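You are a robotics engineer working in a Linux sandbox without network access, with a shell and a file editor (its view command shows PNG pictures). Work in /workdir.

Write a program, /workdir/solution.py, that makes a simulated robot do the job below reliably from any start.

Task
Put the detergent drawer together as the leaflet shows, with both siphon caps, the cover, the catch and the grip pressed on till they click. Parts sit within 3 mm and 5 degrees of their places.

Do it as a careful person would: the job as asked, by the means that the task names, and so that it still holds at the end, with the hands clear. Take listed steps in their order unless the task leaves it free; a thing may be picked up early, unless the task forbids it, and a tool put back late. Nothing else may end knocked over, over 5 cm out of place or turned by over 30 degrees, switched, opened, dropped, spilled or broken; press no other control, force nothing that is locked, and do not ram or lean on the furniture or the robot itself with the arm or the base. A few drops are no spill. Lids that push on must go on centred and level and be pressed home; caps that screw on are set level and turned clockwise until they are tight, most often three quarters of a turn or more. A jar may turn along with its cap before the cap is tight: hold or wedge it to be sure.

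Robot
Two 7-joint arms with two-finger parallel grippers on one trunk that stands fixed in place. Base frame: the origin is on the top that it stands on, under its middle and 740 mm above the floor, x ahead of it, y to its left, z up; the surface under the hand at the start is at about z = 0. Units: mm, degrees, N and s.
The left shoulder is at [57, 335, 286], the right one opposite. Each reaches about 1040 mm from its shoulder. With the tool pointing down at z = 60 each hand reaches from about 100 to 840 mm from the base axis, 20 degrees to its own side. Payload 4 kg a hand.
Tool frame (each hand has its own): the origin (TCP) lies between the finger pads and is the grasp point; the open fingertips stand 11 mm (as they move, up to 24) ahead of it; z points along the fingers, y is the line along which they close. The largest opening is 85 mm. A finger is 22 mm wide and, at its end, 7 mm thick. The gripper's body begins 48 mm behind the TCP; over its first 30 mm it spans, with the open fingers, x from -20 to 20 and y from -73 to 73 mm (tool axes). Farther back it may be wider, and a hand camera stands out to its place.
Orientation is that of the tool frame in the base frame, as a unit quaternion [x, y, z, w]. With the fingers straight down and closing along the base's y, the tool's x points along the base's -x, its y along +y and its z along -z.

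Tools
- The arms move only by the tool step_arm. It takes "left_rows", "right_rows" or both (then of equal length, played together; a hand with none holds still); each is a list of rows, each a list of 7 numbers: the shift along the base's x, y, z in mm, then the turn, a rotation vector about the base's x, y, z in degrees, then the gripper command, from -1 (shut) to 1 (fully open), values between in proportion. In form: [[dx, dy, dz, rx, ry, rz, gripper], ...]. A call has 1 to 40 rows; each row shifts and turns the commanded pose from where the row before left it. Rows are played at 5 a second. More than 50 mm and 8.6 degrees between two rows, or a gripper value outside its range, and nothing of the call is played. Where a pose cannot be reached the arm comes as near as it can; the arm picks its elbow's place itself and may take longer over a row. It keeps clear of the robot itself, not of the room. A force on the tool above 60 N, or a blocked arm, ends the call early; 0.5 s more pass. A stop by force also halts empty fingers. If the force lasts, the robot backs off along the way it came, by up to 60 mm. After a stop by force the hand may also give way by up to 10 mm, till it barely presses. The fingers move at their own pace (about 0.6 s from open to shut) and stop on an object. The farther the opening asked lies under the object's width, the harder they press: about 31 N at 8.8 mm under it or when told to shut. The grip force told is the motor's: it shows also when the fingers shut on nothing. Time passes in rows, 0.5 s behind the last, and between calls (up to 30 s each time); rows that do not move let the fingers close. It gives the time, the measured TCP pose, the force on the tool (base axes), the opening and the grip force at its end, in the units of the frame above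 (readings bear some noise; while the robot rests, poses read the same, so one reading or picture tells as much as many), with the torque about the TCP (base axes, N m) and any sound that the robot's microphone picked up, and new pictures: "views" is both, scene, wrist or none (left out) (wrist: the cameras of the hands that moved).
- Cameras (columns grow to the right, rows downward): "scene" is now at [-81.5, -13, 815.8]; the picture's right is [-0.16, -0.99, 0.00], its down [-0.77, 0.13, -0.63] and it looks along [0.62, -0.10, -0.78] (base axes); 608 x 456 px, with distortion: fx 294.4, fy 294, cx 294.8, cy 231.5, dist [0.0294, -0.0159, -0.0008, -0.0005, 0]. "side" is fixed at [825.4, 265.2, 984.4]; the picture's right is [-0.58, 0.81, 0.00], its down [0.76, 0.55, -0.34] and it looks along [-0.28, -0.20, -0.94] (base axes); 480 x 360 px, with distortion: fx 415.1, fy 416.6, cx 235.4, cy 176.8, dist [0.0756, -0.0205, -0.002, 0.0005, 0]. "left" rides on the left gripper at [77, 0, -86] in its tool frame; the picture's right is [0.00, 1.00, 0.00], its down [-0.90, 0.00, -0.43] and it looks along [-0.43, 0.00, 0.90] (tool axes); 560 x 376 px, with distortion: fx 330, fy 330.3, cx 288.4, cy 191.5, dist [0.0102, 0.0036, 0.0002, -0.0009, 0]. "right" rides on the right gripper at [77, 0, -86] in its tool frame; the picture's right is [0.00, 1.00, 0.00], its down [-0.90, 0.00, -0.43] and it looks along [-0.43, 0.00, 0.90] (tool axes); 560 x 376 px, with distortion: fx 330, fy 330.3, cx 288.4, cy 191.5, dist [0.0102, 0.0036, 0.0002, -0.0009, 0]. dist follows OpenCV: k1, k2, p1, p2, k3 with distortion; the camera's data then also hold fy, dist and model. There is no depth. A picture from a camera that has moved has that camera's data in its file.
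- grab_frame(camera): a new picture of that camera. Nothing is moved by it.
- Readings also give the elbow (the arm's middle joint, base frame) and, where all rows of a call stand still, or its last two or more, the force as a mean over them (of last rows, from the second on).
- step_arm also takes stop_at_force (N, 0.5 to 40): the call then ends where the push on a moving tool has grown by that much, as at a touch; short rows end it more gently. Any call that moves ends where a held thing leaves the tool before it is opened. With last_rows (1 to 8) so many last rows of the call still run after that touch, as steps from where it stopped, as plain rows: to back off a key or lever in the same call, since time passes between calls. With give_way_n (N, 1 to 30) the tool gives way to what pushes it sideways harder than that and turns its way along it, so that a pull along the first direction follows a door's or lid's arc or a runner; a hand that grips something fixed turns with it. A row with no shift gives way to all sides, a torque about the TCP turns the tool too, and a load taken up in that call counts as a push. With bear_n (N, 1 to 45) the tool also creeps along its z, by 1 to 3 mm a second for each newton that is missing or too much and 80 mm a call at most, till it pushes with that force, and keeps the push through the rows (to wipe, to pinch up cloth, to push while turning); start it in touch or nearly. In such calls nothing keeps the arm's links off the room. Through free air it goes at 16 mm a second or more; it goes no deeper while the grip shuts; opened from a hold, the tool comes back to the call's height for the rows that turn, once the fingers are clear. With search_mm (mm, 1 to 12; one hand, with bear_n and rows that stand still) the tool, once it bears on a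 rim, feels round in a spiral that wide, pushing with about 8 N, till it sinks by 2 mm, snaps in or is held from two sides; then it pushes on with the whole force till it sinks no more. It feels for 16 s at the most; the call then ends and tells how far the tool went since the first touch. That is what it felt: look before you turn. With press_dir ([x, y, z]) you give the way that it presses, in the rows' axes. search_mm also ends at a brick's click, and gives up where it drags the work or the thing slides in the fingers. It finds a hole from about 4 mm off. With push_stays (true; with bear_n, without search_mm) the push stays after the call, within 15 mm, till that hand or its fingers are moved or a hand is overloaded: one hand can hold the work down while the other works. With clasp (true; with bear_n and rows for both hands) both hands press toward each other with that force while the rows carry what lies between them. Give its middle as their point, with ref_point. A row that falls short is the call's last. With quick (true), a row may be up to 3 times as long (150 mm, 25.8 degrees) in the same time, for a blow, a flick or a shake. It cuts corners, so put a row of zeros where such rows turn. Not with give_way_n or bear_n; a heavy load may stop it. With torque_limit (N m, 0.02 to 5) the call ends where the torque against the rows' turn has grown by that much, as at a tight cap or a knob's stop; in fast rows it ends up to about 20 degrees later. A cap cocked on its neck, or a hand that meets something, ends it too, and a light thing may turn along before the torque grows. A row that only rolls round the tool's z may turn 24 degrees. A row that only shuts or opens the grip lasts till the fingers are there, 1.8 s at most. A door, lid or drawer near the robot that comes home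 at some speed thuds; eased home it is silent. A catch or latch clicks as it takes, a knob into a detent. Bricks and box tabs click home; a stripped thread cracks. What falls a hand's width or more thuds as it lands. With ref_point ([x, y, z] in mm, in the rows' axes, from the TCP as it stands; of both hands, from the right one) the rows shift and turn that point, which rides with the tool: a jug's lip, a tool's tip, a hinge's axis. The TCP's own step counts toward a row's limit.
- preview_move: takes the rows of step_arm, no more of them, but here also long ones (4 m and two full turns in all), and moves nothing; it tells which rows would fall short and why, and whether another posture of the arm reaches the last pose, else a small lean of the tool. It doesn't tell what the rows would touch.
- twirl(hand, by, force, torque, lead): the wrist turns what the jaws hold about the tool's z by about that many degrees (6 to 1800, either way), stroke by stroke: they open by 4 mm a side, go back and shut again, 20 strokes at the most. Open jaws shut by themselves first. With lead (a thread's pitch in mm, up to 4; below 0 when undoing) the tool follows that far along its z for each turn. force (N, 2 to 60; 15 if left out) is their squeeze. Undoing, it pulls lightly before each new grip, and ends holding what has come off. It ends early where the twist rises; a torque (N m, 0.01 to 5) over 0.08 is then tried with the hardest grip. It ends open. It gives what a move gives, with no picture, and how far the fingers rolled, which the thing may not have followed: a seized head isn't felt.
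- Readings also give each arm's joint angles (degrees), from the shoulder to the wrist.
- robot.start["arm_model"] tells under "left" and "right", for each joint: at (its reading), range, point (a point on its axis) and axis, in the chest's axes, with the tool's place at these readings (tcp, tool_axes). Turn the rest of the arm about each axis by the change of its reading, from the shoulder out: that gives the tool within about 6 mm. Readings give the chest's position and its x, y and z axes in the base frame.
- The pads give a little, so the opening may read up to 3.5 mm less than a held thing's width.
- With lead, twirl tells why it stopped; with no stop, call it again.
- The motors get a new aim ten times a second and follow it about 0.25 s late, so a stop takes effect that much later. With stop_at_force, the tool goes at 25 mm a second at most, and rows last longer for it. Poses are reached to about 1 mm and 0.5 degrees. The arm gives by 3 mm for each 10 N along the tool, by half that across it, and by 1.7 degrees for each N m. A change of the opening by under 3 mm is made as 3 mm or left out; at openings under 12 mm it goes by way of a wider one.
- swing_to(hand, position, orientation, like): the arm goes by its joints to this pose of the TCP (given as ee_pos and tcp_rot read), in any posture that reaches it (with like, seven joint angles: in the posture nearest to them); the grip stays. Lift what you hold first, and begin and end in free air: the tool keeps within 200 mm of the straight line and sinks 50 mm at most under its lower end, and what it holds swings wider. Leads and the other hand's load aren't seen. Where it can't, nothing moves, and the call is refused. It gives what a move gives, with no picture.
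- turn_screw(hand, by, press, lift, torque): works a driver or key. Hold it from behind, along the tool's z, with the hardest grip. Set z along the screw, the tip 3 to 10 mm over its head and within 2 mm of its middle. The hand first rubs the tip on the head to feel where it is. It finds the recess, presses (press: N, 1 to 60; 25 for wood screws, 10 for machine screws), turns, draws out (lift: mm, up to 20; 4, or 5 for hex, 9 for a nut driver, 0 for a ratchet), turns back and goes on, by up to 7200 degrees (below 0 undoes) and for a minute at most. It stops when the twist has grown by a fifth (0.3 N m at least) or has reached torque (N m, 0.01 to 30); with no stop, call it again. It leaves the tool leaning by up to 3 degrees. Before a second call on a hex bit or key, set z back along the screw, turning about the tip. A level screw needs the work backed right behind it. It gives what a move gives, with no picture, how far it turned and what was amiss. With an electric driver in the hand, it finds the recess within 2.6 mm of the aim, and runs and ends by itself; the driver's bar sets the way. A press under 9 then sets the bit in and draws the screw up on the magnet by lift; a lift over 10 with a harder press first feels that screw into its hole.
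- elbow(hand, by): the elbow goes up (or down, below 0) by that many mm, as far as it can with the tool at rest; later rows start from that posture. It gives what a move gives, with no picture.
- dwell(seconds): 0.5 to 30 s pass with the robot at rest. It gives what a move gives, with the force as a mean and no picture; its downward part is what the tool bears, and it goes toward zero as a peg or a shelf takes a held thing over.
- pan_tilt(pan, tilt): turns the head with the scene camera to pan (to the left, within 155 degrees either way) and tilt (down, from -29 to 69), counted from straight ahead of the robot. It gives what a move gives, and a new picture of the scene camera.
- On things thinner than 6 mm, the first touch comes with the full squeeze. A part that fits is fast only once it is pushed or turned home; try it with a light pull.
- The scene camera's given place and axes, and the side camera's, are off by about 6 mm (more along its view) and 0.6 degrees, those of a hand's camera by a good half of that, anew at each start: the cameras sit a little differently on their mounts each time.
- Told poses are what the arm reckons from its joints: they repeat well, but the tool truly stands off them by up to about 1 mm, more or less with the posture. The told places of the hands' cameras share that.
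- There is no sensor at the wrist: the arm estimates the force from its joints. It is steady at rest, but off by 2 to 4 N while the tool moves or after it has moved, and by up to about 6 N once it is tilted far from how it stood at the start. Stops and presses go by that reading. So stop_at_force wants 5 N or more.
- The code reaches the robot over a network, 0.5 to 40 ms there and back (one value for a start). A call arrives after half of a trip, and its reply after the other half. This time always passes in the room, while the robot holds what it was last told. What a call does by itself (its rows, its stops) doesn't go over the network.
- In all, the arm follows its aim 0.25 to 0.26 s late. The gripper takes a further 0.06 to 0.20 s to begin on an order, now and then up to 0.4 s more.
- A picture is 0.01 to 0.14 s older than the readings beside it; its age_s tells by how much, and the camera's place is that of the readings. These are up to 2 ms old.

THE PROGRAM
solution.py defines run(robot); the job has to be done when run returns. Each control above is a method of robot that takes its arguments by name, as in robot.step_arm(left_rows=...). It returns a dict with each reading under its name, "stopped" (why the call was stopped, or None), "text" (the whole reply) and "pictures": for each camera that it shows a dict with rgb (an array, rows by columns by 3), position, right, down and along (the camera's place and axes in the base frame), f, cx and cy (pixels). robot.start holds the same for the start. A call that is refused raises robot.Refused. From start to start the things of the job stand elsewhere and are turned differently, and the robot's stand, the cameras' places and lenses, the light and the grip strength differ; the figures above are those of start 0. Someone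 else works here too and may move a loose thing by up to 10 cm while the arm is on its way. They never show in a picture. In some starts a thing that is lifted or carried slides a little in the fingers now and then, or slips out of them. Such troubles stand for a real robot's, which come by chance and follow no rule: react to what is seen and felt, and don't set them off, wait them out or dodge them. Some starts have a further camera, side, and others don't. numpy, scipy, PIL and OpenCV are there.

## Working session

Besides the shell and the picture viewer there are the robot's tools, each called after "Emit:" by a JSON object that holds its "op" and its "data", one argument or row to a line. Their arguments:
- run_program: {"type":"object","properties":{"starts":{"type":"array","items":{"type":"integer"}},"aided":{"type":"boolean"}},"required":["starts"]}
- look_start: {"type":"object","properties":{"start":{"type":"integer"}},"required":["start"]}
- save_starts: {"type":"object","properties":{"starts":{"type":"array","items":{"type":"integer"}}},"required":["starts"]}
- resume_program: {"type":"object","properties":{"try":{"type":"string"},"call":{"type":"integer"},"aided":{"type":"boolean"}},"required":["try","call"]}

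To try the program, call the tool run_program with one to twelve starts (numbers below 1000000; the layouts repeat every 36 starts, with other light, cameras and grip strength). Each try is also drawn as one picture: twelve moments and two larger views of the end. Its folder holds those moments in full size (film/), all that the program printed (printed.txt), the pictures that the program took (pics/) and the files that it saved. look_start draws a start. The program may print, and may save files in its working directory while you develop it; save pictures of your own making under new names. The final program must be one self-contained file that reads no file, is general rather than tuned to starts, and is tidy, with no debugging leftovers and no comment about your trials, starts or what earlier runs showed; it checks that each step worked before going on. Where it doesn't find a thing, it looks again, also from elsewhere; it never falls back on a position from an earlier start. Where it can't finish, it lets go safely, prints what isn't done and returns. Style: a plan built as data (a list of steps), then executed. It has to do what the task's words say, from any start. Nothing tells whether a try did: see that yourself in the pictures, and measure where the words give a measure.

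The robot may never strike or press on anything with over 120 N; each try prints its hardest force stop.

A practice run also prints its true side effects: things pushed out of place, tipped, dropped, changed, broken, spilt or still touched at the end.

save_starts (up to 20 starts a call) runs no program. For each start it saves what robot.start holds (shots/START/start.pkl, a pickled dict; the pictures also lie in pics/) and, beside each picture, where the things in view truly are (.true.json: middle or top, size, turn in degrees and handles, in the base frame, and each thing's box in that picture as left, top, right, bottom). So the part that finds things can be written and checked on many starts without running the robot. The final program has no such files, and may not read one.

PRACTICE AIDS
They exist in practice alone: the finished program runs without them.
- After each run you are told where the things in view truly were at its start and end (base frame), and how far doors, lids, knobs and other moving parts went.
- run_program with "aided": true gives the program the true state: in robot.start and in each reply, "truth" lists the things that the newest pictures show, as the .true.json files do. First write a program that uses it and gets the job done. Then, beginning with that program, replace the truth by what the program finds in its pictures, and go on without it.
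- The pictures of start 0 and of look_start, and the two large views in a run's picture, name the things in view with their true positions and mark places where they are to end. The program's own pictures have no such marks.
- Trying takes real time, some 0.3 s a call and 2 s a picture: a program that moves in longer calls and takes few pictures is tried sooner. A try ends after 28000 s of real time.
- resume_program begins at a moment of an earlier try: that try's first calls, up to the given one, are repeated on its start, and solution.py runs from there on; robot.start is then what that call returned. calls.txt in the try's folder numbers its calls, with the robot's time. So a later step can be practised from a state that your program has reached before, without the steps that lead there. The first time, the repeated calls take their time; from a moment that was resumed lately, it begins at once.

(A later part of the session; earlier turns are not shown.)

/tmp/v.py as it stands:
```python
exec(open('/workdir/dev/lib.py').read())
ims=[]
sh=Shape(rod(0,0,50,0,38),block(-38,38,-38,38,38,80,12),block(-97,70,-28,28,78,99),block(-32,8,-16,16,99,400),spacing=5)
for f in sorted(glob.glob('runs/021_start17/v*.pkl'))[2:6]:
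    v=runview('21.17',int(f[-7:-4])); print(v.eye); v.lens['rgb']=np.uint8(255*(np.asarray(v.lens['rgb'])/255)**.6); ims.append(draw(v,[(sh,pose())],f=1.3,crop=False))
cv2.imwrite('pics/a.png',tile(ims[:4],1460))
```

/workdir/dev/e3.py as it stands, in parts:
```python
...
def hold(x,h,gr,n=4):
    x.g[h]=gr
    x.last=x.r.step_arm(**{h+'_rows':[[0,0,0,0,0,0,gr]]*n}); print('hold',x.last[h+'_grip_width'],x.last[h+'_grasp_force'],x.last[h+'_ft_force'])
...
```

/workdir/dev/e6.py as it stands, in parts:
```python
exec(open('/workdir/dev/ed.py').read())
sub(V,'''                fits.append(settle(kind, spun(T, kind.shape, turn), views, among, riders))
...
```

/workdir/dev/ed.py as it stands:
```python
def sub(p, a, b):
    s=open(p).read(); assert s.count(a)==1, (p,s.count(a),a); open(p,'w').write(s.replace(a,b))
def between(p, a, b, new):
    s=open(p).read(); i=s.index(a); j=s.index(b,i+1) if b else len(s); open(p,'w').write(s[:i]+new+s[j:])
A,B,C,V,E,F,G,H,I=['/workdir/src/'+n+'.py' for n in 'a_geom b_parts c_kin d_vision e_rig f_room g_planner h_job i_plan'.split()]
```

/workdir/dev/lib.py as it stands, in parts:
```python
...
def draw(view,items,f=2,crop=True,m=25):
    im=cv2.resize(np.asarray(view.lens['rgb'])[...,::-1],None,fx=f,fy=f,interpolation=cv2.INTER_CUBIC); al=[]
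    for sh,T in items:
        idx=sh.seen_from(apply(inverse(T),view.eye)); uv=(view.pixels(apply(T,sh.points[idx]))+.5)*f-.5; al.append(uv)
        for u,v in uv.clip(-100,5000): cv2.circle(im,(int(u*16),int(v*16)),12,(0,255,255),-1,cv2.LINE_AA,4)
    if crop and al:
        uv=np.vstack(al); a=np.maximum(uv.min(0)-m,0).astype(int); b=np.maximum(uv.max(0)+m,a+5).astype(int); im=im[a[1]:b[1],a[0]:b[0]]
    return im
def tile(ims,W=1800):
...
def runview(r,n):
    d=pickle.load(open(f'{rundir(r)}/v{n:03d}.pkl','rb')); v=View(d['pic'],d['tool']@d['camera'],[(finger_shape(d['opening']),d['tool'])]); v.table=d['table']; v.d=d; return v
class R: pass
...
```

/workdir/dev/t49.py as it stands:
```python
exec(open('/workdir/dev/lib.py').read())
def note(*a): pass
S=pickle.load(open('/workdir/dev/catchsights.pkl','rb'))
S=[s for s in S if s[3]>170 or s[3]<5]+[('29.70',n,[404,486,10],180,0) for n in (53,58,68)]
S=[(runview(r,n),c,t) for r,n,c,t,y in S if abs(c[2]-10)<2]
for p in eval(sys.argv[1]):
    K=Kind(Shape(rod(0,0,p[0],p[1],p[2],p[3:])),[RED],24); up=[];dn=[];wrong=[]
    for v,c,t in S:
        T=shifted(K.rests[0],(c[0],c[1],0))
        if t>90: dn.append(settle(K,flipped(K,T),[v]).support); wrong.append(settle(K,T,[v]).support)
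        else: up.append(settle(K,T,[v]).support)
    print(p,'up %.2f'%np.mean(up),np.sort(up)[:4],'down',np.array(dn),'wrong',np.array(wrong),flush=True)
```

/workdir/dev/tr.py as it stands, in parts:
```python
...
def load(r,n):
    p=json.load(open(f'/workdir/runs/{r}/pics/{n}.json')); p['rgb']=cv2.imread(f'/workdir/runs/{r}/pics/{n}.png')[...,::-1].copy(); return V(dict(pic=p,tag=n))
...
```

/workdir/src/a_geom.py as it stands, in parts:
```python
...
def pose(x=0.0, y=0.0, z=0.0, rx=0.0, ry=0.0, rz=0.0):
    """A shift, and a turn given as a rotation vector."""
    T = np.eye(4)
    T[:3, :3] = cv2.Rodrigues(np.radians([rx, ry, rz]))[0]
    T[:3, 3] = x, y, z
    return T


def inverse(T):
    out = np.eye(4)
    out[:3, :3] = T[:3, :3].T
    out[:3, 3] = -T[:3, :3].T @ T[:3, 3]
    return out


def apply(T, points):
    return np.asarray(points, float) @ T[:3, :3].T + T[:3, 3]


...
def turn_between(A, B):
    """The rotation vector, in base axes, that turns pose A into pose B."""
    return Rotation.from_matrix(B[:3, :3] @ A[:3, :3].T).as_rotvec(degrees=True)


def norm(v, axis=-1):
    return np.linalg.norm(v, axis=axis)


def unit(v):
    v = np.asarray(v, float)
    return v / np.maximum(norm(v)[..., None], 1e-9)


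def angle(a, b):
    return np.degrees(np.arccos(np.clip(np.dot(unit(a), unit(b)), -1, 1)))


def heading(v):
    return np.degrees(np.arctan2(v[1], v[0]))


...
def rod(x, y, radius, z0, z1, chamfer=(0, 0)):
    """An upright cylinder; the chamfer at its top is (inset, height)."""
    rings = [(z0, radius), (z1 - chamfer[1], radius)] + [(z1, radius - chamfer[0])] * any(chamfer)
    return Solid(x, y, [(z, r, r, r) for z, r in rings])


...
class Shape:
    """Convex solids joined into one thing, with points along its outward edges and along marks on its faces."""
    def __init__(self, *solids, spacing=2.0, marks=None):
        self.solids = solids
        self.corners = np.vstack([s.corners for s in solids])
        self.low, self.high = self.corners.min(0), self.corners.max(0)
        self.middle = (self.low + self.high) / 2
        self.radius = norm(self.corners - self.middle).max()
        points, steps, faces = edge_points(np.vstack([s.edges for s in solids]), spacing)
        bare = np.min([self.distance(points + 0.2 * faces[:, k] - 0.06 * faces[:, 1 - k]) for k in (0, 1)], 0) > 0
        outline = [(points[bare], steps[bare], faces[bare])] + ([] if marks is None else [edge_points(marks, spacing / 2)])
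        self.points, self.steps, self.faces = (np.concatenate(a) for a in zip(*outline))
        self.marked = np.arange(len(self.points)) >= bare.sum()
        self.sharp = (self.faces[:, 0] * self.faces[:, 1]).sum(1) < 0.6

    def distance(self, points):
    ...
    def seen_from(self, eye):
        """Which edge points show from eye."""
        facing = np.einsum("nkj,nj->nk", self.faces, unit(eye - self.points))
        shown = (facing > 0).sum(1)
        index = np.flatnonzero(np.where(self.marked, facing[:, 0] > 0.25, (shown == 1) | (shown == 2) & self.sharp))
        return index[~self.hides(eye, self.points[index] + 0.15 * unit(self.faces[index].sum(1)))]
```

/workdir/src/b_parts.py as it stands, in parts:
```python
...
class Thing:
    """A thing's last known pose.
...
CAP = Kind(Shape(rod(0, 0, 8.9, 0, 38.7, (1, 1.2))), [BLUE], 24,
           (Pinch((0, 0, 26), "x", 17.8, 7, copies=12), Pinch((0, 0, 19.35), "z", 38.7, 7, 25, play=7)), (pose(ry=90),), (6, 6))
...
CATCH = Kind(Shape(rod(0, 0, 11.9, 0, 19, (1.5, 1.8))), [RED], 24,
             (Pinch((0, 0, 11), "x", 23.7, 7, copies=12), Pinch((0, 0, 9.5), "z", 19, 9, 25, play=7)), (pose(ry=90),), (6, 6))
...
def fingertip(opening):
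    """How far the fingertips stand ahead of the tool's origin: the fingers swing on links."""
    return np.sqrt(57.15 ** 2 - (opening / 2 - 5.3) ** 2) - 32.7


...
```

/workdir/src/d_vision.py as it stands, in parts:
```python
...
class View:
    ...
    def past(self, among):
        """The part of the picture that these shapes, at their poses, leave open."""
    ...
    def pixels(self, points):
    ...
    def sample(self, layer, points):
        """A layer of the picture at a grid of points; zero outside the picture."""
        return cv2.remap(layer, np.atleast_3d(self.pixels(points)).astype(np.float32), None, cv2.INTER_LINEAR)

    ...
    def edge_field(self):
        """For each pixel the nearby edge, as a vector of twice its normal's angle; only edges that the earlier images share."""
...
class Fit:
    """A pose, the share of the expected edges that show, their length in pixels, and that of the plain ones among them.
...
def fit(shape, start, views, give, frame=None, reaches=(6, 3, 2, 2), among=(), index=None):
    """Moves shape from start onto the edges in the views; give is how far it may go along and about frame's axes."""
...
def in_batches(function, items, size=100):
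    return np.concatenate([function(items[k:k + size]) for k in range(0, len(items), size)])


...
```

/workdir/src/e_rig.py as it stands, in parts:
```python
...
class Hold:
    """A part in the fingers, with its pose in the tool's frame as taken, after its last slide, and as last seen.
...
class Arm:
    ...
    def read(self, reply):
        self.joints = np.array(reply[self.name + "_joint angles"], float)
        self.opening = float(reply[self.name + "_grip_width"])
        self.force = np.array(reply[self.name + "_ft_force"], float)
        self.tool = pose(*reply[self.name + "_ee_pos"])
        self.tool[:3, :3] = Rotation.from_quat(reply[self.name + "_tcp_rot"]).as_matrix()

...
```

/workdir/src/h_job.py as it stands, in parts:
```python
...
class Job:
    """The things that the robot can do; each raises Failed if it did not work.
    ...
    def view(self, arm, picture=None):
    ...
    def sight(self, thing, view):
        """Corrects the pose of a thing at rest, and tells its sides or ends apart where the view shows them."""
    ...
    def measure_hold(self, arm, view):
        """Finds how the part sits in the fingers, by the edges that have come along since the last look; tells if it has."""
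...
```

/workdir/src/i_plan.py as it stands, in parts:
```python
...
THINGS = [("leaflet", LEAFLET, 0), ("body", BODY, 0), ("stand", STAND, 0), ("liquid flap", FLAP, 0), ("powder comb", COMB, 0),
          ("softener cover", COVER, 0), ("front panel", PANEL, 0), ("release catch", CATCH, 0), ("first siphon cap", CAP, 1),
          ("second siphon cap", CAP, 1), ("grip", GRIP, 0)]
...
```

View /workdir/pics/a.png

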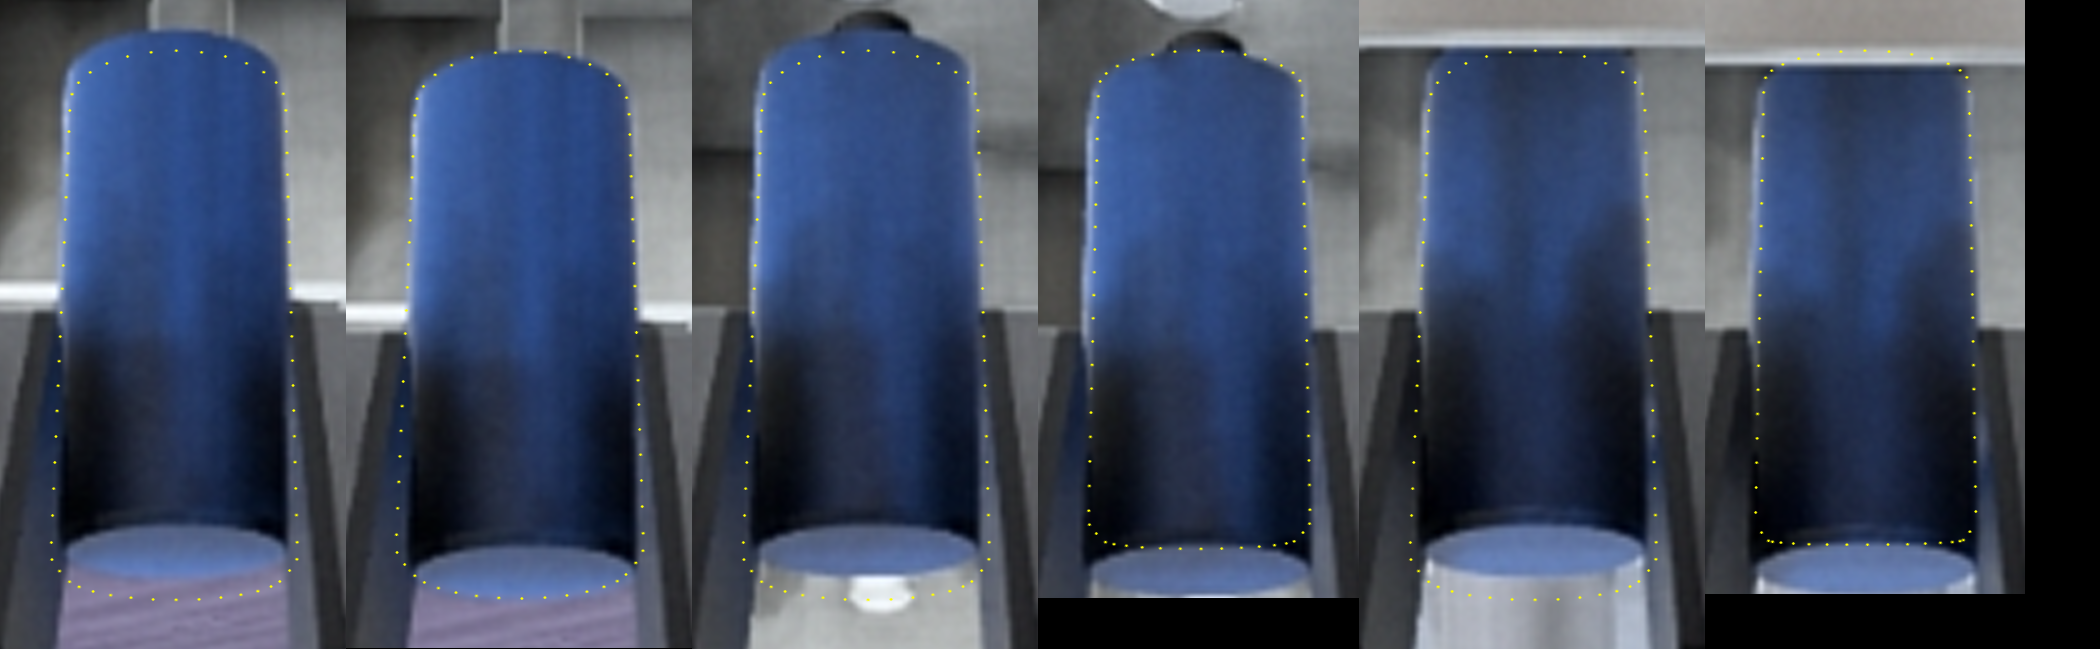

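```bash
cd /workdir && cat > dev/bench_hold.py <<'E'
exec(open('/workdir/dev/lib.py').read())
import os,multiprocessing
def note(*a): pass
KINDS={n:k for n,k,_ in THINGS}
def holds():
    if os.path.exists('/workdir/dev/holds.pkl'): return pickle.load(open('/workdir/dev/holds.pkl','rb'))
    out=[]
    for d in sorted(glob.glob('/workdir/runs/02[3-9]_start*')+glob.glob('/workdir/runs/03*_start*')):
        r=f"{int(d.split('/')[-1][:3])}.{d.split('start')[1]}"; cur=None
        for f in sorted(glob.glob(d+'/v*.pkl')):
            x=pickle.load(open(f,'rb')); n=int(f[-7:-4])
            if x.get('taken') is None or not x.get('truth'): cur=None; continue
            if cur is None or not np.allclose(cur[2],x['taken']): cur=[r,x['load'],x['taken'],[]]; out.append(cur)
            cur[3].append(n)
    out=[h for h in out if len(h[3])>1]; pickle.dump(out,open('/workdir/dev/holds.pkl','wb')); return out
def one(h):
    r,name,taken,ns=h; kind=KINDS[name]; v0=runview(r,ns[0]); arm=R(); th=Thing(name,kind); out=[]
    arm.hold=Hold(th,v0.d['opening'],heading(-v0.d['tool'][2,[2,0]]),taken,taken,taken); arm.hold.image=v0.image
    for n in ns[1:4]:
        v=runview(r,n); arm.tool,arm.opening=v.d['tool'],v.d['opening']
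        ok=Job.measure_hold(None,arm,v); T=arm.tool@arm.hold.seen; c=apply(T,kind.shape.middle)
        ts=[t for t in v.d['truth'] if name.split()[-1] in t['name'] and 'centre' in t and 'leaflet' not in t['name']]
        if not ts: continue
        t=min(ts,key=lambda t:norm(t['centre']-c))
        slid=norm(t['centre']-apply(arm.tool@taken,kind.shape.middle))
        if slid<35: out.append((r,n,name.split()[-1],ok,norm(t['centre']-c),abs(t['tilt']-angle(T[:3,2],(0,0,1))),slid))
    return out
for f in sys.argv[2:]: exec(open(f).read())
if __name__=='__main__':
    H=holds(); t0=time.time()
    with multiprocessing.Pool(2) as p: rows=sum(p.map(one,H,4),[])
    pickle.dump(rows,open(f'/workdir/dev/bh_{sys.argv[1]}.pkl','wb'))
    e=np.array([x[4] for x in rows]); a=np.array([x[5] for x in rows]); ok=np.array([x[3] for x in rows])
    print(len(H),len(rows),'unseen',(~ok).sum(),'err>3',(ok&(e>3)).sum(),'>5',(ok&(e>5)).sum(),'ang>4',(ok&(a>4)).sum(),'mean',e[ok].mean().round(2),'slid>3:',sum(x[6]>3 for x in rows),int(time.time()-t0),'s')
    print(' | '.join('%s/%d %s e%.0f a%.0f s%.0f'%(x[0],x[1],x[2],x[4],x[5],x[6]) for x in rows if x[3] and (x[4]>3 or x[5]>4)))
E
export OMP_NUM_THREADS=1; timeout 570 python dev/bench_hold.py base
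```

```text
525 970 unseen 14 err>3 53 >5 16 ang>4 19 mean 1.52 slid>3: 62 128 s
23.0/23 comb e5 a1 s5 | 23.0/24 comb e5 a0 s5 | 23.0/25 comb e6 a0 s6 | 23.0/37 flap e5 a0 s5 | 23.0/38 flap e5 a0 s5 | 23.0/39 flap e5 a1 s5 | 23.0/51 cap e4 a1 s7 | 23.0/52 cap e4 a3 s6 | 23.3/23 flap e3 a78 s3 | 23.3/24 flap e3 a78 s4 | 23.3/44 flap e3 a3 s2 | 24.6/81 panel e4 a0 s4 | 24.6/82 panel e4 a1 s3 | 24.9/94 panel e3 a1 s2 | 24.9/95 panel e3 a1 s1 | 25.11/19 comb e4 a4 s2 | 25.11/20 comb e5 a5 s2 | 25.14/30 flap e22 a1 s21 | 25.14/31 flap e23 a2 s22 | 25.6/15 comb e1 a5 s1 | 26.37/26 cap e10 a2 s1 | 26.39/46 panel e4 a0 s3 | 26.40/46 panel e4 a0 s3 | 26.40/47 panel e4 a0 s3 | 26.60/28 cap e4 a0 s2 | 26.60/29 cap e5 a1 s2 | 27.42/34 cap e5 a2 s1 | 27.42/35 cap e6 a4 s1 | 27.42/44 catch e1 a5 s1 | 27.42/49 panel e3 a0 s3 | 27.45/25 cap e0 a4 s0 | 27.46/67 panel e3 a0 s3 | 27.48/51 panel e4 a0 s3 | 27.48/52 panel e4 a0 s3 | 27.49/11 comb e4 a1 s4 | 27.49/22 cap e1 a5 s4 | 27.49/23 cap e1 a5 s4 | 27.49/47 panel e4 a0 s2 | 27.50/16 flap e9 a1 s9 | 27.51/11 comb e3 a0 s4 | 27.52/61 panel e4 a0 s4 | 28.54/22 flap e4 a0 s4 | 28.54/40 cap e19 a75 s24 | 28.54/41 cap e19 a75 s24 | 28.54/65 panel e3 a0 s3 | 28.56/46 catch e10 a4 s10 | 28.56/47 catch e1 a9 s11 | 28.57/48 panel e4 a1 s13 | 28.57/49 panel e4 a2 s13 | 28.58/49 panel e3 a0 s2 | 28.61/51 panel e3 a1 s2 | 28.61/52 panel e3 a0 s2 | 28.66/46 panel e3 a0 s2 | 29.67/59 catch e2 a176 s2 | 29.67/60 catch e2 a176 s2 | 29.67/61 catch e2 a176 s2 | 29.70/50 catch e1 a4 s1 | 29.71/61 panel e4 a1 s3 | 30.68/49 panel e3 a1 s2 | 30.68/50 panel e3 a1 s2 | 30.69/17 cap e9 a9 s2 | 30.69/18 cap e10 a9 s2 | 30.71/50 panel e4 a1 s1
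```

```bash
cd /workdir && cat > dev/va.py <<'E'
def fit_widely(shape, start, view, give, frame, ranges, among=()):
    index = shape.seen_from(apply(inverse(start), view.eye))
    at = view.pixels(apply(start, shape.points[index]))
    index = index[((at > -30) & (at < view.size + 30)).all(1)]
    if not len(index):
        return Fit(start, 0.0, 0.0)
    index = index[::len(index) // 250 + 1]
    points = apply(start, shape.points[index])
    step = view.pixels(apply(start, shape.points[index] + shape.steps[index])) - view.pixels(points)
    normals = np.c_[step[:, 1] ** 2 - step[:, 0] ** 2, -2 * step[:, 0] * step[:, 1]] / (norm(step)[:, None] + 1e-6)
    moves = np.array(list(itertools.product(*ranges)), float)
    field = view.edge_field() * view.past(among)[..., None]

    def score(moves):
        turned = apply(inverse(frame), points) @ Rotation.from_rotvec(moves[:, 3:], degrees=True).as_matrix().transpose(0, 2, 1)
        return (view.sample(field, apply(frame, turned + moves[:, None, :3])) * normals).sum((1, 2))

    scores = in_batches(score, moves)
    peaks = np.flatnonzero(scores == ndimage.maximum_filter(scores.reshape([len(r) for r in ranges]), 5).ravel())
    chosen = [*peaks[np.argsort(-scores[peaks])[:4]], (scores * (norm(moves) < NEAR)).argmax()]
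    starts = [frame @ pose(*moves[k]) @ inverse(frame) @ start for k in chosen]
    fits = [fit(shape, T, [view], give, frame, (3, 2, 2), among) for T in (start, *starts)]
    away = [norm(apply(f.pose, shape.corners) - apply(start, shape.corners)).max() for f in fits]
    return max(zip(fits, away), key=lambda pair: pair[0].evidence / max(pair[0].length, fits[0].length, 1) - 0.06 * np.sqrt(pair[1]))[0]
NEAR=3.5
E
export OMP_NUM_THREADS=1; timeout 570 python dev/bench_hold.py a dev/va.py | cut -c1-130 | head -1
cat > dev/cmp.py <<'E'
import pickle,sys
a,b=[{(x[0],x[1]):x for x in pickle.load(open(f'/workdir/dev/bh_{n}.pkl','rb'))} for n in sys.argv[1:3]]
for k in a:
    x,y=a[k],b[k]
    if x[3]!=y[3] or abs(x[4]-y[4])>1 or abs(x[5]-y[5])>2: print('%s/%d %s slid %.0f:  %s e%.1f a%.1f -> %s e%.1f a%.1f'%(k[0],k[1],x[2],x[6],int(x[3]),x[4],x[5],int(y[3]),y[4],y[5]))
E
python dev/cmp.py base a
```

```text
525 970 unseen 13 err>3 48 >5 13 ang>4 17 mean 1.5 slid>3: 62 138 s
25.11/18 comb slid 2:  0 e2.2 a0.9 -> 1 e2.5 a0.7
26.37/26 cap slid 1:  1 e9.9 a2.5 -> 1 e4.9 a0.4
26.39/17 flap slid 3:  1 e0.7 a0.6 -> 1 e1.8 a0.6
27.46/46 cap slid 7:  1 e3.0 a1.0 -> 1 e1.5 a1.0
27.49/47 panel slid 2:  1 e3.7 a0.3 -> 1 e2.5 a0.6
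27.52/61 panel slid 4:  1 e3.5 a0.2 -> 1 e2.5 a0.2
28.66/51 grip slid 1:  1 e1.2 a0.7 -> 1 e2.3 a0.1
30.67/76 grip slid 1:  1 e1.1 a0.0 -> 1 e2.5 a0.3
30.69/17 cap slid 2:  1 e9.5 a8.7 -> 1 e1.3 a1.2
30.69/18 cap slid 2:  1 e10.3 a8.9 -> 1 e0.7 a0.1
30.69/53 grip slid 1:  1 e0.6 a0.0 -> 1 e1.0 a3.9
```

```bash
cd /workdir && python - <<'E'
s=open('dev/va.py').read()
s=s.replace('''    return max(zip(fits, away), key=lambda pair: pair[0].evidence / max(pair[0].length, fits[0].length, 1) - 0.06 * np.sqrt(pair[1]))[0]''','''    deeper = [abs(norm(apply(f.pose, shape.middle) - view.eye) - norm(apply(start, shape.middle) - view.eye)) for f in fits]
    return max(zip(fits, away, deeper), key=lambda pair: pair[0].evidence / max(pair[0].length, fits[0].length, 1) - KA * np.sqrt(pair[1]) - KD * pair[2])[0]''')
open('dev/vb.py','w').write(s+'KA,KD=0.06,0.015\n'); open('dev/vc.py','w').write(s+'KA,KD=0.04,0.025\n')
E
export OMP_NUM_THREADS=1; for v in b c; do timeout 280 python dev/bench_hold.py $v dev/v$v.py | head -1; python dev/cmp.py a $v; done
```

```text
525 970 unseen 13 err>3 46 >5 12 ang>4 15 mean 1.46 slid>3: 62 121 s
23.3/44 flap slid 2:  1 e3.1 a2.7 -> 1 e1.7 a2.7
24.11/110 grip slid 1:  1 e1.6 a0.1 -> 1 e1.3 a2.3
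25.7/21 comb slid 2:  1 e1.2 a1.6 -> 1 e2.4 a2.9
26.60/29 cap slid 2:  1 e5.0 a0.7 -> 1 e3.8 a0.7
27.43/11 comb slid 2:  1 e1.2 a0.5 -> 1 e2.3 a0.1
27.44/50 grip slid 1:  1 e2.0 a1.4 -> 1 e0.8 a0.3
27.45/55 panel slid 1:  1 e2.4 a0.3 -> 1 e1.3 a0.2
27.47/57 grip slid 0:  1 e2.2 a0.1 -> 1 e0.9 a0.7
27.49/22 cap slid 4:  1 e0.6 a5.3 -> 1 e1.1 a0.9
27.49/23 cap slid 4:  1 e1.0 a5.1 -> 1 e1.6 a0.7
28.43/11 comb slid 2:  1 e0.6 a1.4 -> 1 e1.7 a0.8
28.61/57 grip slid 1:  1 e2.2 a0.3 -> 1 e1.2 a0.2
28.66/51 grip slid 1:  1 e2.3 a0.1 -> 1 e1.2 a0.7
30.67/76 grip slid 1:  1 e2.5 a0.3 -> 1 e1.1 a0.0
525 970 unseen 15 err>3 43 >5 12 ang>4 16 mean 1.45 slid>3: 62 126 s
23.0/71 catch slid 1:  1 e0.5 a0.2 -> 1 e0.8 a2.7
23.3/44 flap slid 2:  1 e3.1 a2.7 -> 1 e1.7 a2.7
23.5/102 catch slid 2:  1 e1.6 a0.1 -> 1 e1.7 a2.9
23.5/103 catch slid 2:  1 e1.3 a0.1 -> 1 e1.3 a2.7
24.11/110 grip slid 1:  1 e1.6 a0.1 -> 1 e1.3 a2.3
25.7/21 comb slid 2:  1 e1.2 a1.6 -> 1 e2.4 a2.9
26.40/51 grip slid 1:  1 e2.9 a0.6 -> 1 e1.8 a0.1
26.60/29 cap slid 2:  1 e5.0 a0.7 -> 1 e3.8 a0.7
27.43/11 comb slid 2:  1 e1.2 a0.5 -> 1 e2.3 a0.1
27.45/55 panel slid 1:  1 e2.4 a0.3 -> 1 e1.3 a0.2
27.47/57 grip slid 0:  1 e2.2 a0.1 -> 1 e0.9 a0.7
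27.49/22 cap slid 4:  1 e0.6 a5.3 -> 1 e1.1 a0.9
27.49/23 cap slid 4:  1 e1.0 a5.1 -> 1 e1.6 a0.7
27.52/26 cap slid 1:  1 e0.6 a0.1 -> 1 e0.8 a4.1
27.52/27 cap slid 1:  1 e0.8 a0.5 -> 1 e1.2 a2.7
27.52/57 panel slid 1:  1 e0.6 a0.1 -> 1 e0.5 a3.0
28.43/11 comb slid 2:  1 e0.6 a1.4 -> 1 e1.7 a0.8
28.43/12 comb slid 2:  1 e0.7 a1.8 -> 1 e1.9 a1.2
28.54/59 catch slid 1:  1 e0.7 a0.2 -> 1 e0.6 a2.7
28.57/48 panel slid 13:  1 e3.5 a1.4 -> 0 e13.2 a0.3
28.57/49 panel slid 13:  1 e3.7 a1.8 -> 0 e13.3 a0.5
28.61/57 grip slid 1:  1 e2.2 a0.3 -> 1 e1.2 a0.2
28.66/51 grip slid 1:  1 e2.3 a0.1 -> 1 e1.2 a0.7
29.71/61 panel slid 3:  1 e4.3 a0.8 -> 1 e2.4 a0.1
30.67/76 grip slid 1:  1 e2.5 a0.3 -> 1 e1.1 a0.0
30.68/65 grip slid 0:  1 e0.4 a0.2 -> 1 e1.0 a3.7
```

```bash
cd /workdir && cat > dev/t53.py <<'E'
exec(open('/workdir/dev/lib.py').read()); exec(open('/workdir/dev/vb.py').read())
ims=[]
for r,n,K in (('26.37',26,CAP),('26.60',28,CAP),('27.42',34,CAP),('28.56',46,CATCH)):
    v=runview(r,n); d=v.d; p=runview(r,n-1); v.earlier=[p.image]
    T0=d['tool']@d['taken']
    pinch=np.array([0,0,fingertip(d['opening'])-8]); downs=(heading(-p.d['tool'][2,[2,0]]),heading(-d['tool'][2,[2,0]]))
    aside = round(1 + 12 * np.sin(np.radians(np.ptp(downs) / 2)))
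    slides = range(-aside, aside + 1), [0], np.arange(-3, 21.1, 1.5), [0], np.arange(-21, 21.1, 1.5), [0]
    F=d['tool']@pose(*pinch,ry=np.mean(downs)); g=(0.25, 0.1, 0.6, 0.15, 0.3, 0.15)
    for sh in (Shape(rod(0,0,9,0,39,(1.2,2))),K.shape)[K is CATCH:]:
        f=fit_widely(sh,T0,v,g,F,slides); f0=fit(sh,T0,[v],g,F,(3,2,2))
        ch=inverse(pose(*pinch))@inverse(d['tool'])@f.pose@inverse(d['taken'])@pose(*pinch)
        print(r,n,'near %.2f %.2f'%(f0.support,f0.evidence/f0.length),'wide %.2f %.2f'%(f.support,f.evidence/f.length),ch[:3,3],turn_between(np.eye(4),ch))
    ims+= [draw(v,[(sh,T0)],5,m=50),draw(v,[(sh,f.pose)],5,m=50)]
cv2.imwrite('/workdir/pics/a.png',tile(ims,2100))
E
python dev/t53.py; grep -h "TRUE 26 " runs/026_start37/log.txt; grep -h "TRUE 28 " runs/026_start60/log.txt; grep -h "TRUE 34 " runs/027_start42/log.txt;  grep -h "TRUE 4[567] " runs/028_start56/log.txt
```

```text
26.37 26 near 0.84 0.74 wide 0.84 0.74 [-0.06 -0.03  0.04] [ 0.04 -0.19 -0.02]
26.37 26 near 0.68 0.58 wide 0.68 0.58 [-0.02 -0.1  -0.36] [ 0.12  0.03 -0.06]
26.60 28 near 0.64 0.62 wide 0.84 0.81 [-1.12  0.13  3.27] [-0.12 -0.03  0.06]
26.60 28 near 0.94 0.92 wide 0.94 0.92 [-0.34  0.14  1.81] [-0.12 -0.03  0.08]
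27.42 34 near 0.76 0.75 wide 0.79 0.78 [-0.1  -0.    1.57] [-0.04 -1.54  0.04]
27.42 34 near 0.74 0.74 wide 0.96 0.96 [-2.27  0.17  4.95] [-0.16  2.91  0.07]
28.56 46 near 0.56 0.36 wide 0.75 0.55 [-0.96 -0.03  0.34] [-0.  -4.5  0. ]
[121 227s]    TRUE 26 siphon cap tool [-0.15  0.15 -1.03] world [0.5  0.16 0.91] tilt 1 1 down [0.6 0.  0.8]
[152 278s]    TRUE 28 siphon cap tool [ 0.97  0.81 -0.95] world [-1.55  0.3  -0.02] tilt 1 0 down [ 0.71 -0.    0.7 ]
[195 352s]    TRUE 34 siphon cap tool [-0.49 -0.51  0.44] world [0.09 0.83 0.03] tilt 1 1 down [ 0.7  -0.01  0.71]
[264 501s]    TRUE 45 release catch tool [-0.97 -0.17  0.18] world [-0.33  0.93 -0.18] tilt 0 0 down [-0.  0.  1.]
[268 509s]    TRUE 46 release catch tool [ 0.71 -0.77 10.87] world [  0.3   -0.92 -10.88] tilt 1 1 down [ 0.01 -0.    1.  ]
[271 513s]    TRUE 47 release catch tool [ 0.74  0.11 11.28] world [ -0.54  -0.55 -11.28] tilt 0 0 down [-0. -0.  1.]
```

View /workdir/pics/a.png

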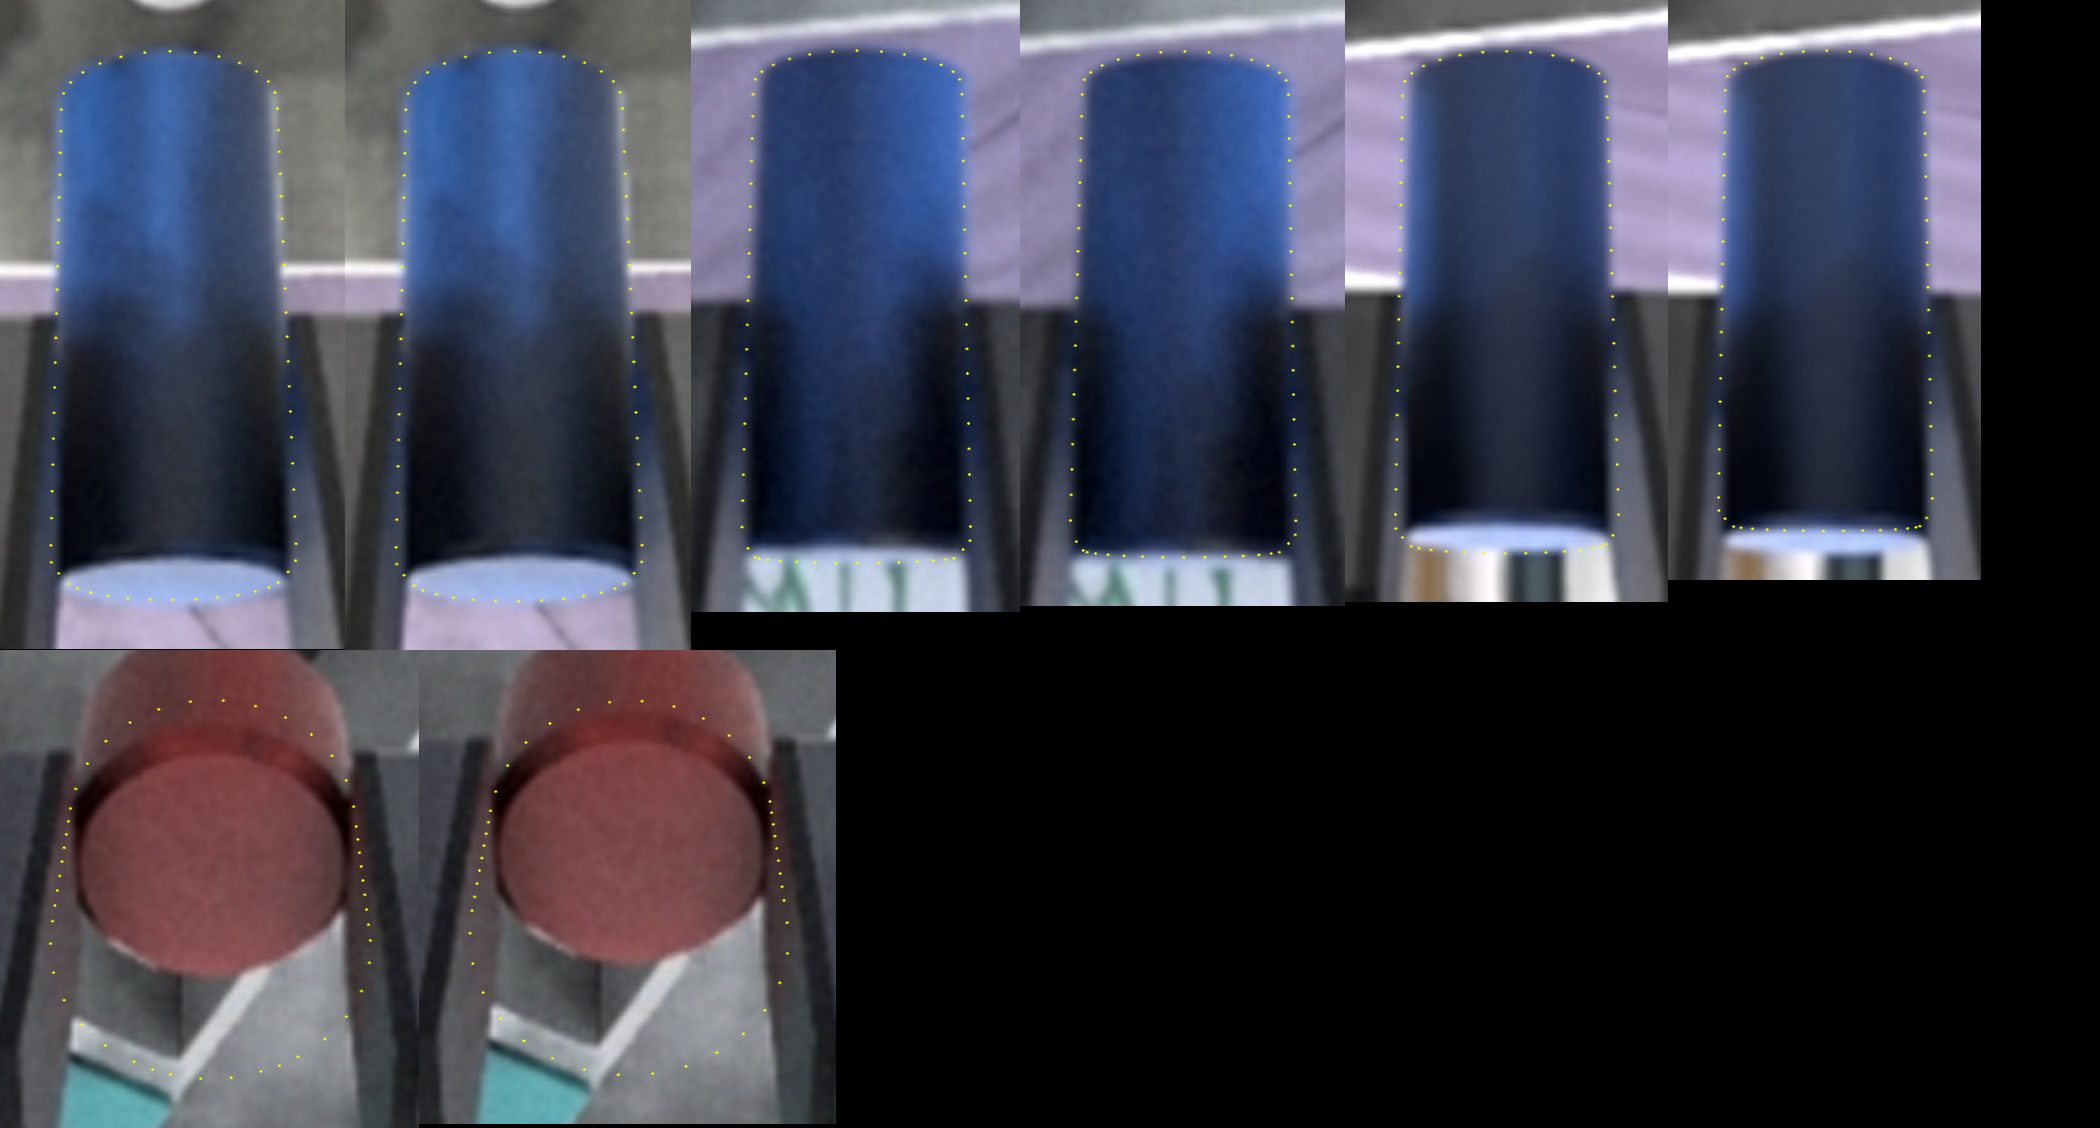

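```bash
cd /workdir && python - <<'E'
exec(open('/workdir/dev/ed.py').read())
sub(A,".sum(1) < 0.6\n",".sum(1) < 0.68\n")
E
export OMP_NUM_THREADS=1; timeout 280 python dev/bench_hold.py d dev/va.py | head -1; python dev/cmp.py a d;  python dev/t49.py "[(11.9,0,19,1.5,1.8),(11.9,0,19,1.8,2.1),(11.9,0,19,1.2,1.4)]" | cut -c1-220; sed -i 's/^for p in ((9,0.*/for p in ((9,0,39,1.2,2),(8.9,0,38.7,1,1.2)):/' dev/t50.py; python dev/t50.py | tail -2
```

```text
525 970 unseen 15 err>3 42 >5 9 ang>4 8 mean 1.45 slid>3: 62 130 s
23.0/51 cap slid 7:  1 e3.6 a0.6 -> 1 e2.5 a0.9
23.0/52 cap slid 6:  1 e3.6 a3.0 -> 1 e0.5 a0.3
23.5/28 cap slid 1:  1 e1.3 a0.5 -> 1 e2.4 a0.7
23.5/29 cap slid 1:  1 e1.2 a0.7 -> 1 e2.3 a0.2
24.11/83 cap slid 1:  1 e2.7 a0.3 -> 1 e1.2 a0.4
24.11/84 cap slid 0:  1 e3.1 a0.5 -> 1 e0.4 a0.9
24.6/77 catch slid 2:  1 e0.6 a0.3 -> 1 e1.7 a0.9
24.9/63 cap slid 1:  1 e0.5 a0.6 -> 1 e2.2 a0.1
26.37/26 cap slid 1:  1 e4.9 a0.4 -> 1 e0.7 a0.4
26.60/28 cap slid 2:  1 e4.2 a0.5 -> 1 e2.9 a0.5
26.60/29 cap slid 2:  1 e5.0 a0.7 -> 1 e3.7 a0.6
27.42/34 cap slid 1:  1 e4.6 a2.4 -> 1 e0.9 a0.0
27.42/35 cap slid 1:  1 e6.2 a4.2 -> 1 e1.1 a0.4
27.42/44 catch slid 1:  1 e1.2 a4.9 -> 1 e1.1 a0.4
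27.45/34 cap slid 2:  1 e1.5 a0.7 -> 1 e4.2 a0.3
27.45/35 cap slid 1:  1 e1.4 a0.3 -> 1 e4.1 a0.8
27.46/31 cap slid 1:  1 e0.9 a0.6 -> 1 e3.0 a5.0
27.49/22 cap slid 4:  1 e0.6 a5.3 -> 1 e1.1 a0.7
27.49/23 cap slid 4:  1 e1.0 a5.1 -> 1 e1.5 a0.4
28.54/40 cap slid 24:  1 e18.8 a75.1 -> 0 e23.9 a54.1
28.54/41 cap slid 24:  1 e18.6 a75.0 -> 0 e23.6 a54.1
28.56/47 catch slid 11:  1 e1.0 a9.0 -> 1 e1.3 a1.2
29.67/61 catch slid 2:  1 e2.1 a175.6 -> 1 e2.0 a172.6
29.70/50 catch slid 1:  1 e1.4 a4.2 -> 1 e0.4 a2.5
(11.9, 0, 19, 1.5, 1.8) up 0.84 [0.72 0.76 0.76 0.77] down [0.99 0.95 0.93 0.82 0.83 0.95 0.9  0.94 0.91 0.91 0.97] wrong [0.56 0.64 0.54 0.45 0.47 0.5  0.67 0.49 0.45 0.48 0.45]
(11.9, 0, 19, 1.8, 2.1) up 0.75 [0.58 0.65 0.68 0.69] down [0.99 0.93 0.94 0.82 0.82 0.94 0.92 0.93 0.9  0.91 0.97] wrong [0.45 0.62 0.49 0.4  0.44 0.43 0.65 0.42 0.38 0.4  0.39]
(11.9, 0, 19, 1.2, 1.4) up 0.86 [0.74 0.74 0.78 0.79] down [0.99 0.94 0.92 0.82 0.84 0.94 0.87 0.94 0.92 0.91 0.96] wrong [0.64 0.65 0.62 0.51 0.58 0.61 0.68 0.6  0.49 0.55 0.54]
(9, 0, 39, 1.2, 2) 0.96 [0.88 0.9  0.91 0.91 0.93 0.93]
(8.9, 0, 38.7, 1, 1.2) 0.96 [0.89 0.91 0.91 0.92 0.92 0.93]
```

```bash
cd /workdir && python - <<'E'
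exec(open('/workdir/dev/ed.py').read())
between(V,"    starts = [frame @ pose(*moves[k])","def fit_body",'''    chosen = *peaks[np.argsort(-scores[peaks])[:4]], (scores * (norm(moves) < 3.5)).argmax()
    starts = [frame @ pose(*moves[k]) @ inverse(frame) @ start for k in chosen]
    fits = [fit(shape, T, [view], give, frame, (3, 2, 2), among) for T in (start, *starts)]

    def merit(found):
        """Its evidence, less a toll for how far it is from start, most of all along the line of sight."""
        away = apply(found.pose, shape.corners) - apply(start, shape.corners)
        shift, ray = away.mean(0), unit(points.mean(0) - view.eye)
        unseen = max(abs(shift @ ray) - 2 * norm(np.cross(shift, ray)), 0)
        return found.evidence / max(found.length, fits[0].length, 1) - 0.06 * np.sqrt(norm(away).max()) - 0.03 * unseen

    return max(fits, key=merit)


''')
E
export OMP_NUM_THREADS=1; timeout 280 python dev/bench_hold.py e | head -1; python dev/cmp.py d e
(python dev/t46.py "[(8.9,0,38.7,1,1.2),(9,0,39,1,1.2),(8.95,0,38.8,1.2,1.4),(8.9,0,38.6,0.8,1),(8.9,0,38.4,1,1.2)]" > /tmp/c1.txt 2>&1 & python dev/t45.py "[(11.9,0,19,1.5,1.8),(11.9,0,19,1.2,1.4),(11.9,0,19.2,1.35,1.6),(11.9,0,19.4,1.5,1.8),(11.8,0,19,1.3,1.6)]" > /tmp/c2.txt 2>&1; wait); cat /tmp/c1.txt /tmp/c2.txt | cut -c1-230
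```

```text
525 970 unseen 15 err>3 38 >5 9 ang>4 7 mean 1.39 slid>3: 62 132 s
23.3/44 flap slid 2:  1 e3.1 a2.7 -> 1 e1.7 a2.7
24.11/110 grip slid 1:  1 e1.6 a0.1 -> 1 e1.3 a2.3
24.9/64 cap slid 1:  1 e1.5 a0.1 -> 1 e0.4 a0.0
25.7/21 comb slid 2:  1 e1.2 a1.6 -> 1 e2.4 a2.9
26.40/51 grip slid 1:  1 e2.9 a0.6 -> 1 e1.8 a0.1
27.44/50 grip slid 1:  1 e2.0 a1.4 -> 1 e0.8 a0.3
27.45/34 cap slid 2:  1 e4.2 a0.3 -> 1 e2.0 a0.5
27.45/35 cap slid 1:  1 e4.1 a0.8 -> 1 e2.0 a0.1
27.45/55 panel slid 1:  1 e2.4 a0.3 -> 1 e1.3 a0.2
27.46/31 cap slid 1:  1 e3.0 a5.0 -> 1 e0.5 a0.5
27.47/57 grip slid 0:  1 e2.2 a0.1 -> 1 e0.9 a0.7
27.51/51 panel slid 2:  1 e1.3 a0.2 -> 1 e2.3 a0.1
28.43/57 grip slid 1:  1 e2.3 a0.2 -> 1 e1.2 a0.2
28.43/58 grip slid 1:  1 e2.4 a0.5 -> 1 e0.6 a0.5
28.61/57 grip slid 1:  1 e2.2 a0.3 -> 1 e1.2 a0.2
28.66/51 grip slid 1:  1 e2.3 a0.1 -> 1 e1.2 a0.7
30.67/76 grip slid 1:  1 e2.5 a0.3 -> 1 e1.1 a0.0
30.68/61 grip slid 1:  1 e2.9 a0.3 -> 1 e1.5 a0.5
[20, 21, 21, 23, 25, 26, 31, 32, 32, 32, 33, 34, 35, 48, 48, 48, 48, 49, 49, 49, 49, 54, 55, 55, 56, 58, 59, 64, 65, 65, 65, 65, 66, 66, 66, 66, 66, 67, 69, 73, 74, 79, 79, 79, 80, 81, 83, 84, 139, 145]
(8.9, 0, 38.7, 1, 1.2)
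  support 0.91 min 0.74  ray mean -0.22  across rms 0.34 max 0.8  ray: -1 -1 -0 -0 -0 -1 -1 -0 -1 -0 -1 -1 0 0 -0 -0 0 -0 0 0 -0 -1 -1 -0 -0 -0 -0 -1 -0 -0 -0 -0 -1 -1 -0 0 1 0 0 0 -1 0 0 -0 -0 -0 0 0 -0 -0
(9, 0, 39, 1, 1.2)
  support 0.91 min 0.76  ray mean 0.48  across rms 0.62 max 1.7  ray: -0 -0 0 0 0 -0 0 0 -0 0 0 -0 1 1 0 1 1 0 1 1 0 0 0 1 1 -0 1 1 1 1 1 0 -0 0 1 1 2 1 1 1 -0 1 2 1 1 1 1 1 -0 0
(8.95, 0, 38.8, 1.2, 1.4)
  support 0.89 min 0.58  ray mean -0.23  across rms 0.45 max 1.3  ray: -1 -2 -0 -0 -0 -1 -1 -1 -1 -2 -1 -2 -0 -0 -0 -0 0 -0 0 0 -0 -1 -1 -0 0 -0 0 -0 -0 1 0 -0 -1 -0 0 -0 0 0 1 0 -1 0 1 0 0 0 0 0 0 -0
(8.9, 0, 38.6, 0.8, 1)
  support 0.91 min 0.78  ray mean -0.14  across rms 0.35 max 1.0  ray: -0 -0 -0 0 0 -1 -0 0 -1 -0 -0 -1 0 1 -0 0 0 -0 0 0 -0 -0 -0 0 -0 -0 -0 -1 -0 0 -0 -1 -1 -1 -0 0 1 0 -0 -0 -1 -0 0 -0 -0 -0 -0 -0 0 -0
(8.9, 0, 38.4, 1, 1.2)
  support 0.90 min 0.75  ray mean -0.64  across rms 0.57 max 1.4  ray: -1 -1 -0 -0 -0 -1 -1 -0 -1 -2 -1 -2 -0 0 -0 -0 -0 -1 -0 -0 -1 -1 -1 -0 -1 -2 -1 -1 -1 -1 -1 -1 -1 -1 -1 -0 0 -0 -0 -0 -0 -0 0 -1 -1 -1 -0 -1 -0 -0
[24, 25, 28, 28, 29, 30, 35, 35, 35, 35, 36, 36, 36, 36, 36, 36, 37, 37, 37, 37, 37, 37, 37, 37, 37, 38, 38, 39, 43, 45, 45, 47, 51, 53, 53, 54, 60, 65, 66, 79, 80, 87, 91, 116, 143, 148]
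(11.9, 0, 19, 1.5, 1.8)
  support 0.94 min 0.84  ray mean 0.02  across rms 0.37 max 1.2  ray: 0 -1 -0 -0 -0 0 0 1 0 -0 -0 -0 -0 -0 0 0 0 -0 0 0 0 0 -1 -0 -0 0 0 0 0 -0 0 0 0 0 0 -0 -1 1 -0 -0 0 0 0 0 -0 0
(11.9, 0, 19, 1.2, 1.4)
  support 0.92 min 0.75  ray mean 0.78  across rms 0.71 max 1.4  ray: 1 -0 1 2 0 1 1 2 1 1 1 1 1 0 2 2 2 1 1 1 2 1 0 1 0 1 1 1 1 0 1 1 1 1 0 1 -1 1 -0 -0 0 0 0 1 1 0
(11.9, 0, 19.2, 1.35, 1.6)
  support 0.94 min 0.85  ray mean 0.64  across rms 0.61 max 1.4  ray: 1 -0 0 1 0 1 1 1 1 1 1 0 1 0 1 1 1 1 1 1 1 1 0 1 0 1 1 1 1 0 1 1 1 0 1 0 -1 1 0 0 0 1 1 1 1 0
(11.9, 0, 19.4, 1.5, 1.8)
  support 0.93 min 0.66  ray mean 0.71  across rms 0.90 max 4.2  ray: 0 -1 0 1 0 1 1 2 1 1 0 0 0 0 1 1 1 0 1 0 1 0 -0 0 0 1 1 1 1 0 1 2 1 1 0 0 1 1 1 1 1 4 2 1 1 0
(11.8, 0, 19, 1.3, 1.6)
  support 0.95 min 0.87  ray mean 0.06  across rms 0.34 max 1.1  ray: 0 -1 -0 0 -0 0 0 1 0 0 0 -0 -0 -0 1 0 0 -0 0 0 1 0 -0 -0 -0 0 0 0 0 -0 0 0 0 -0 0 -0 -1 0 -0 -0 0 0 0 1 0 -0
```

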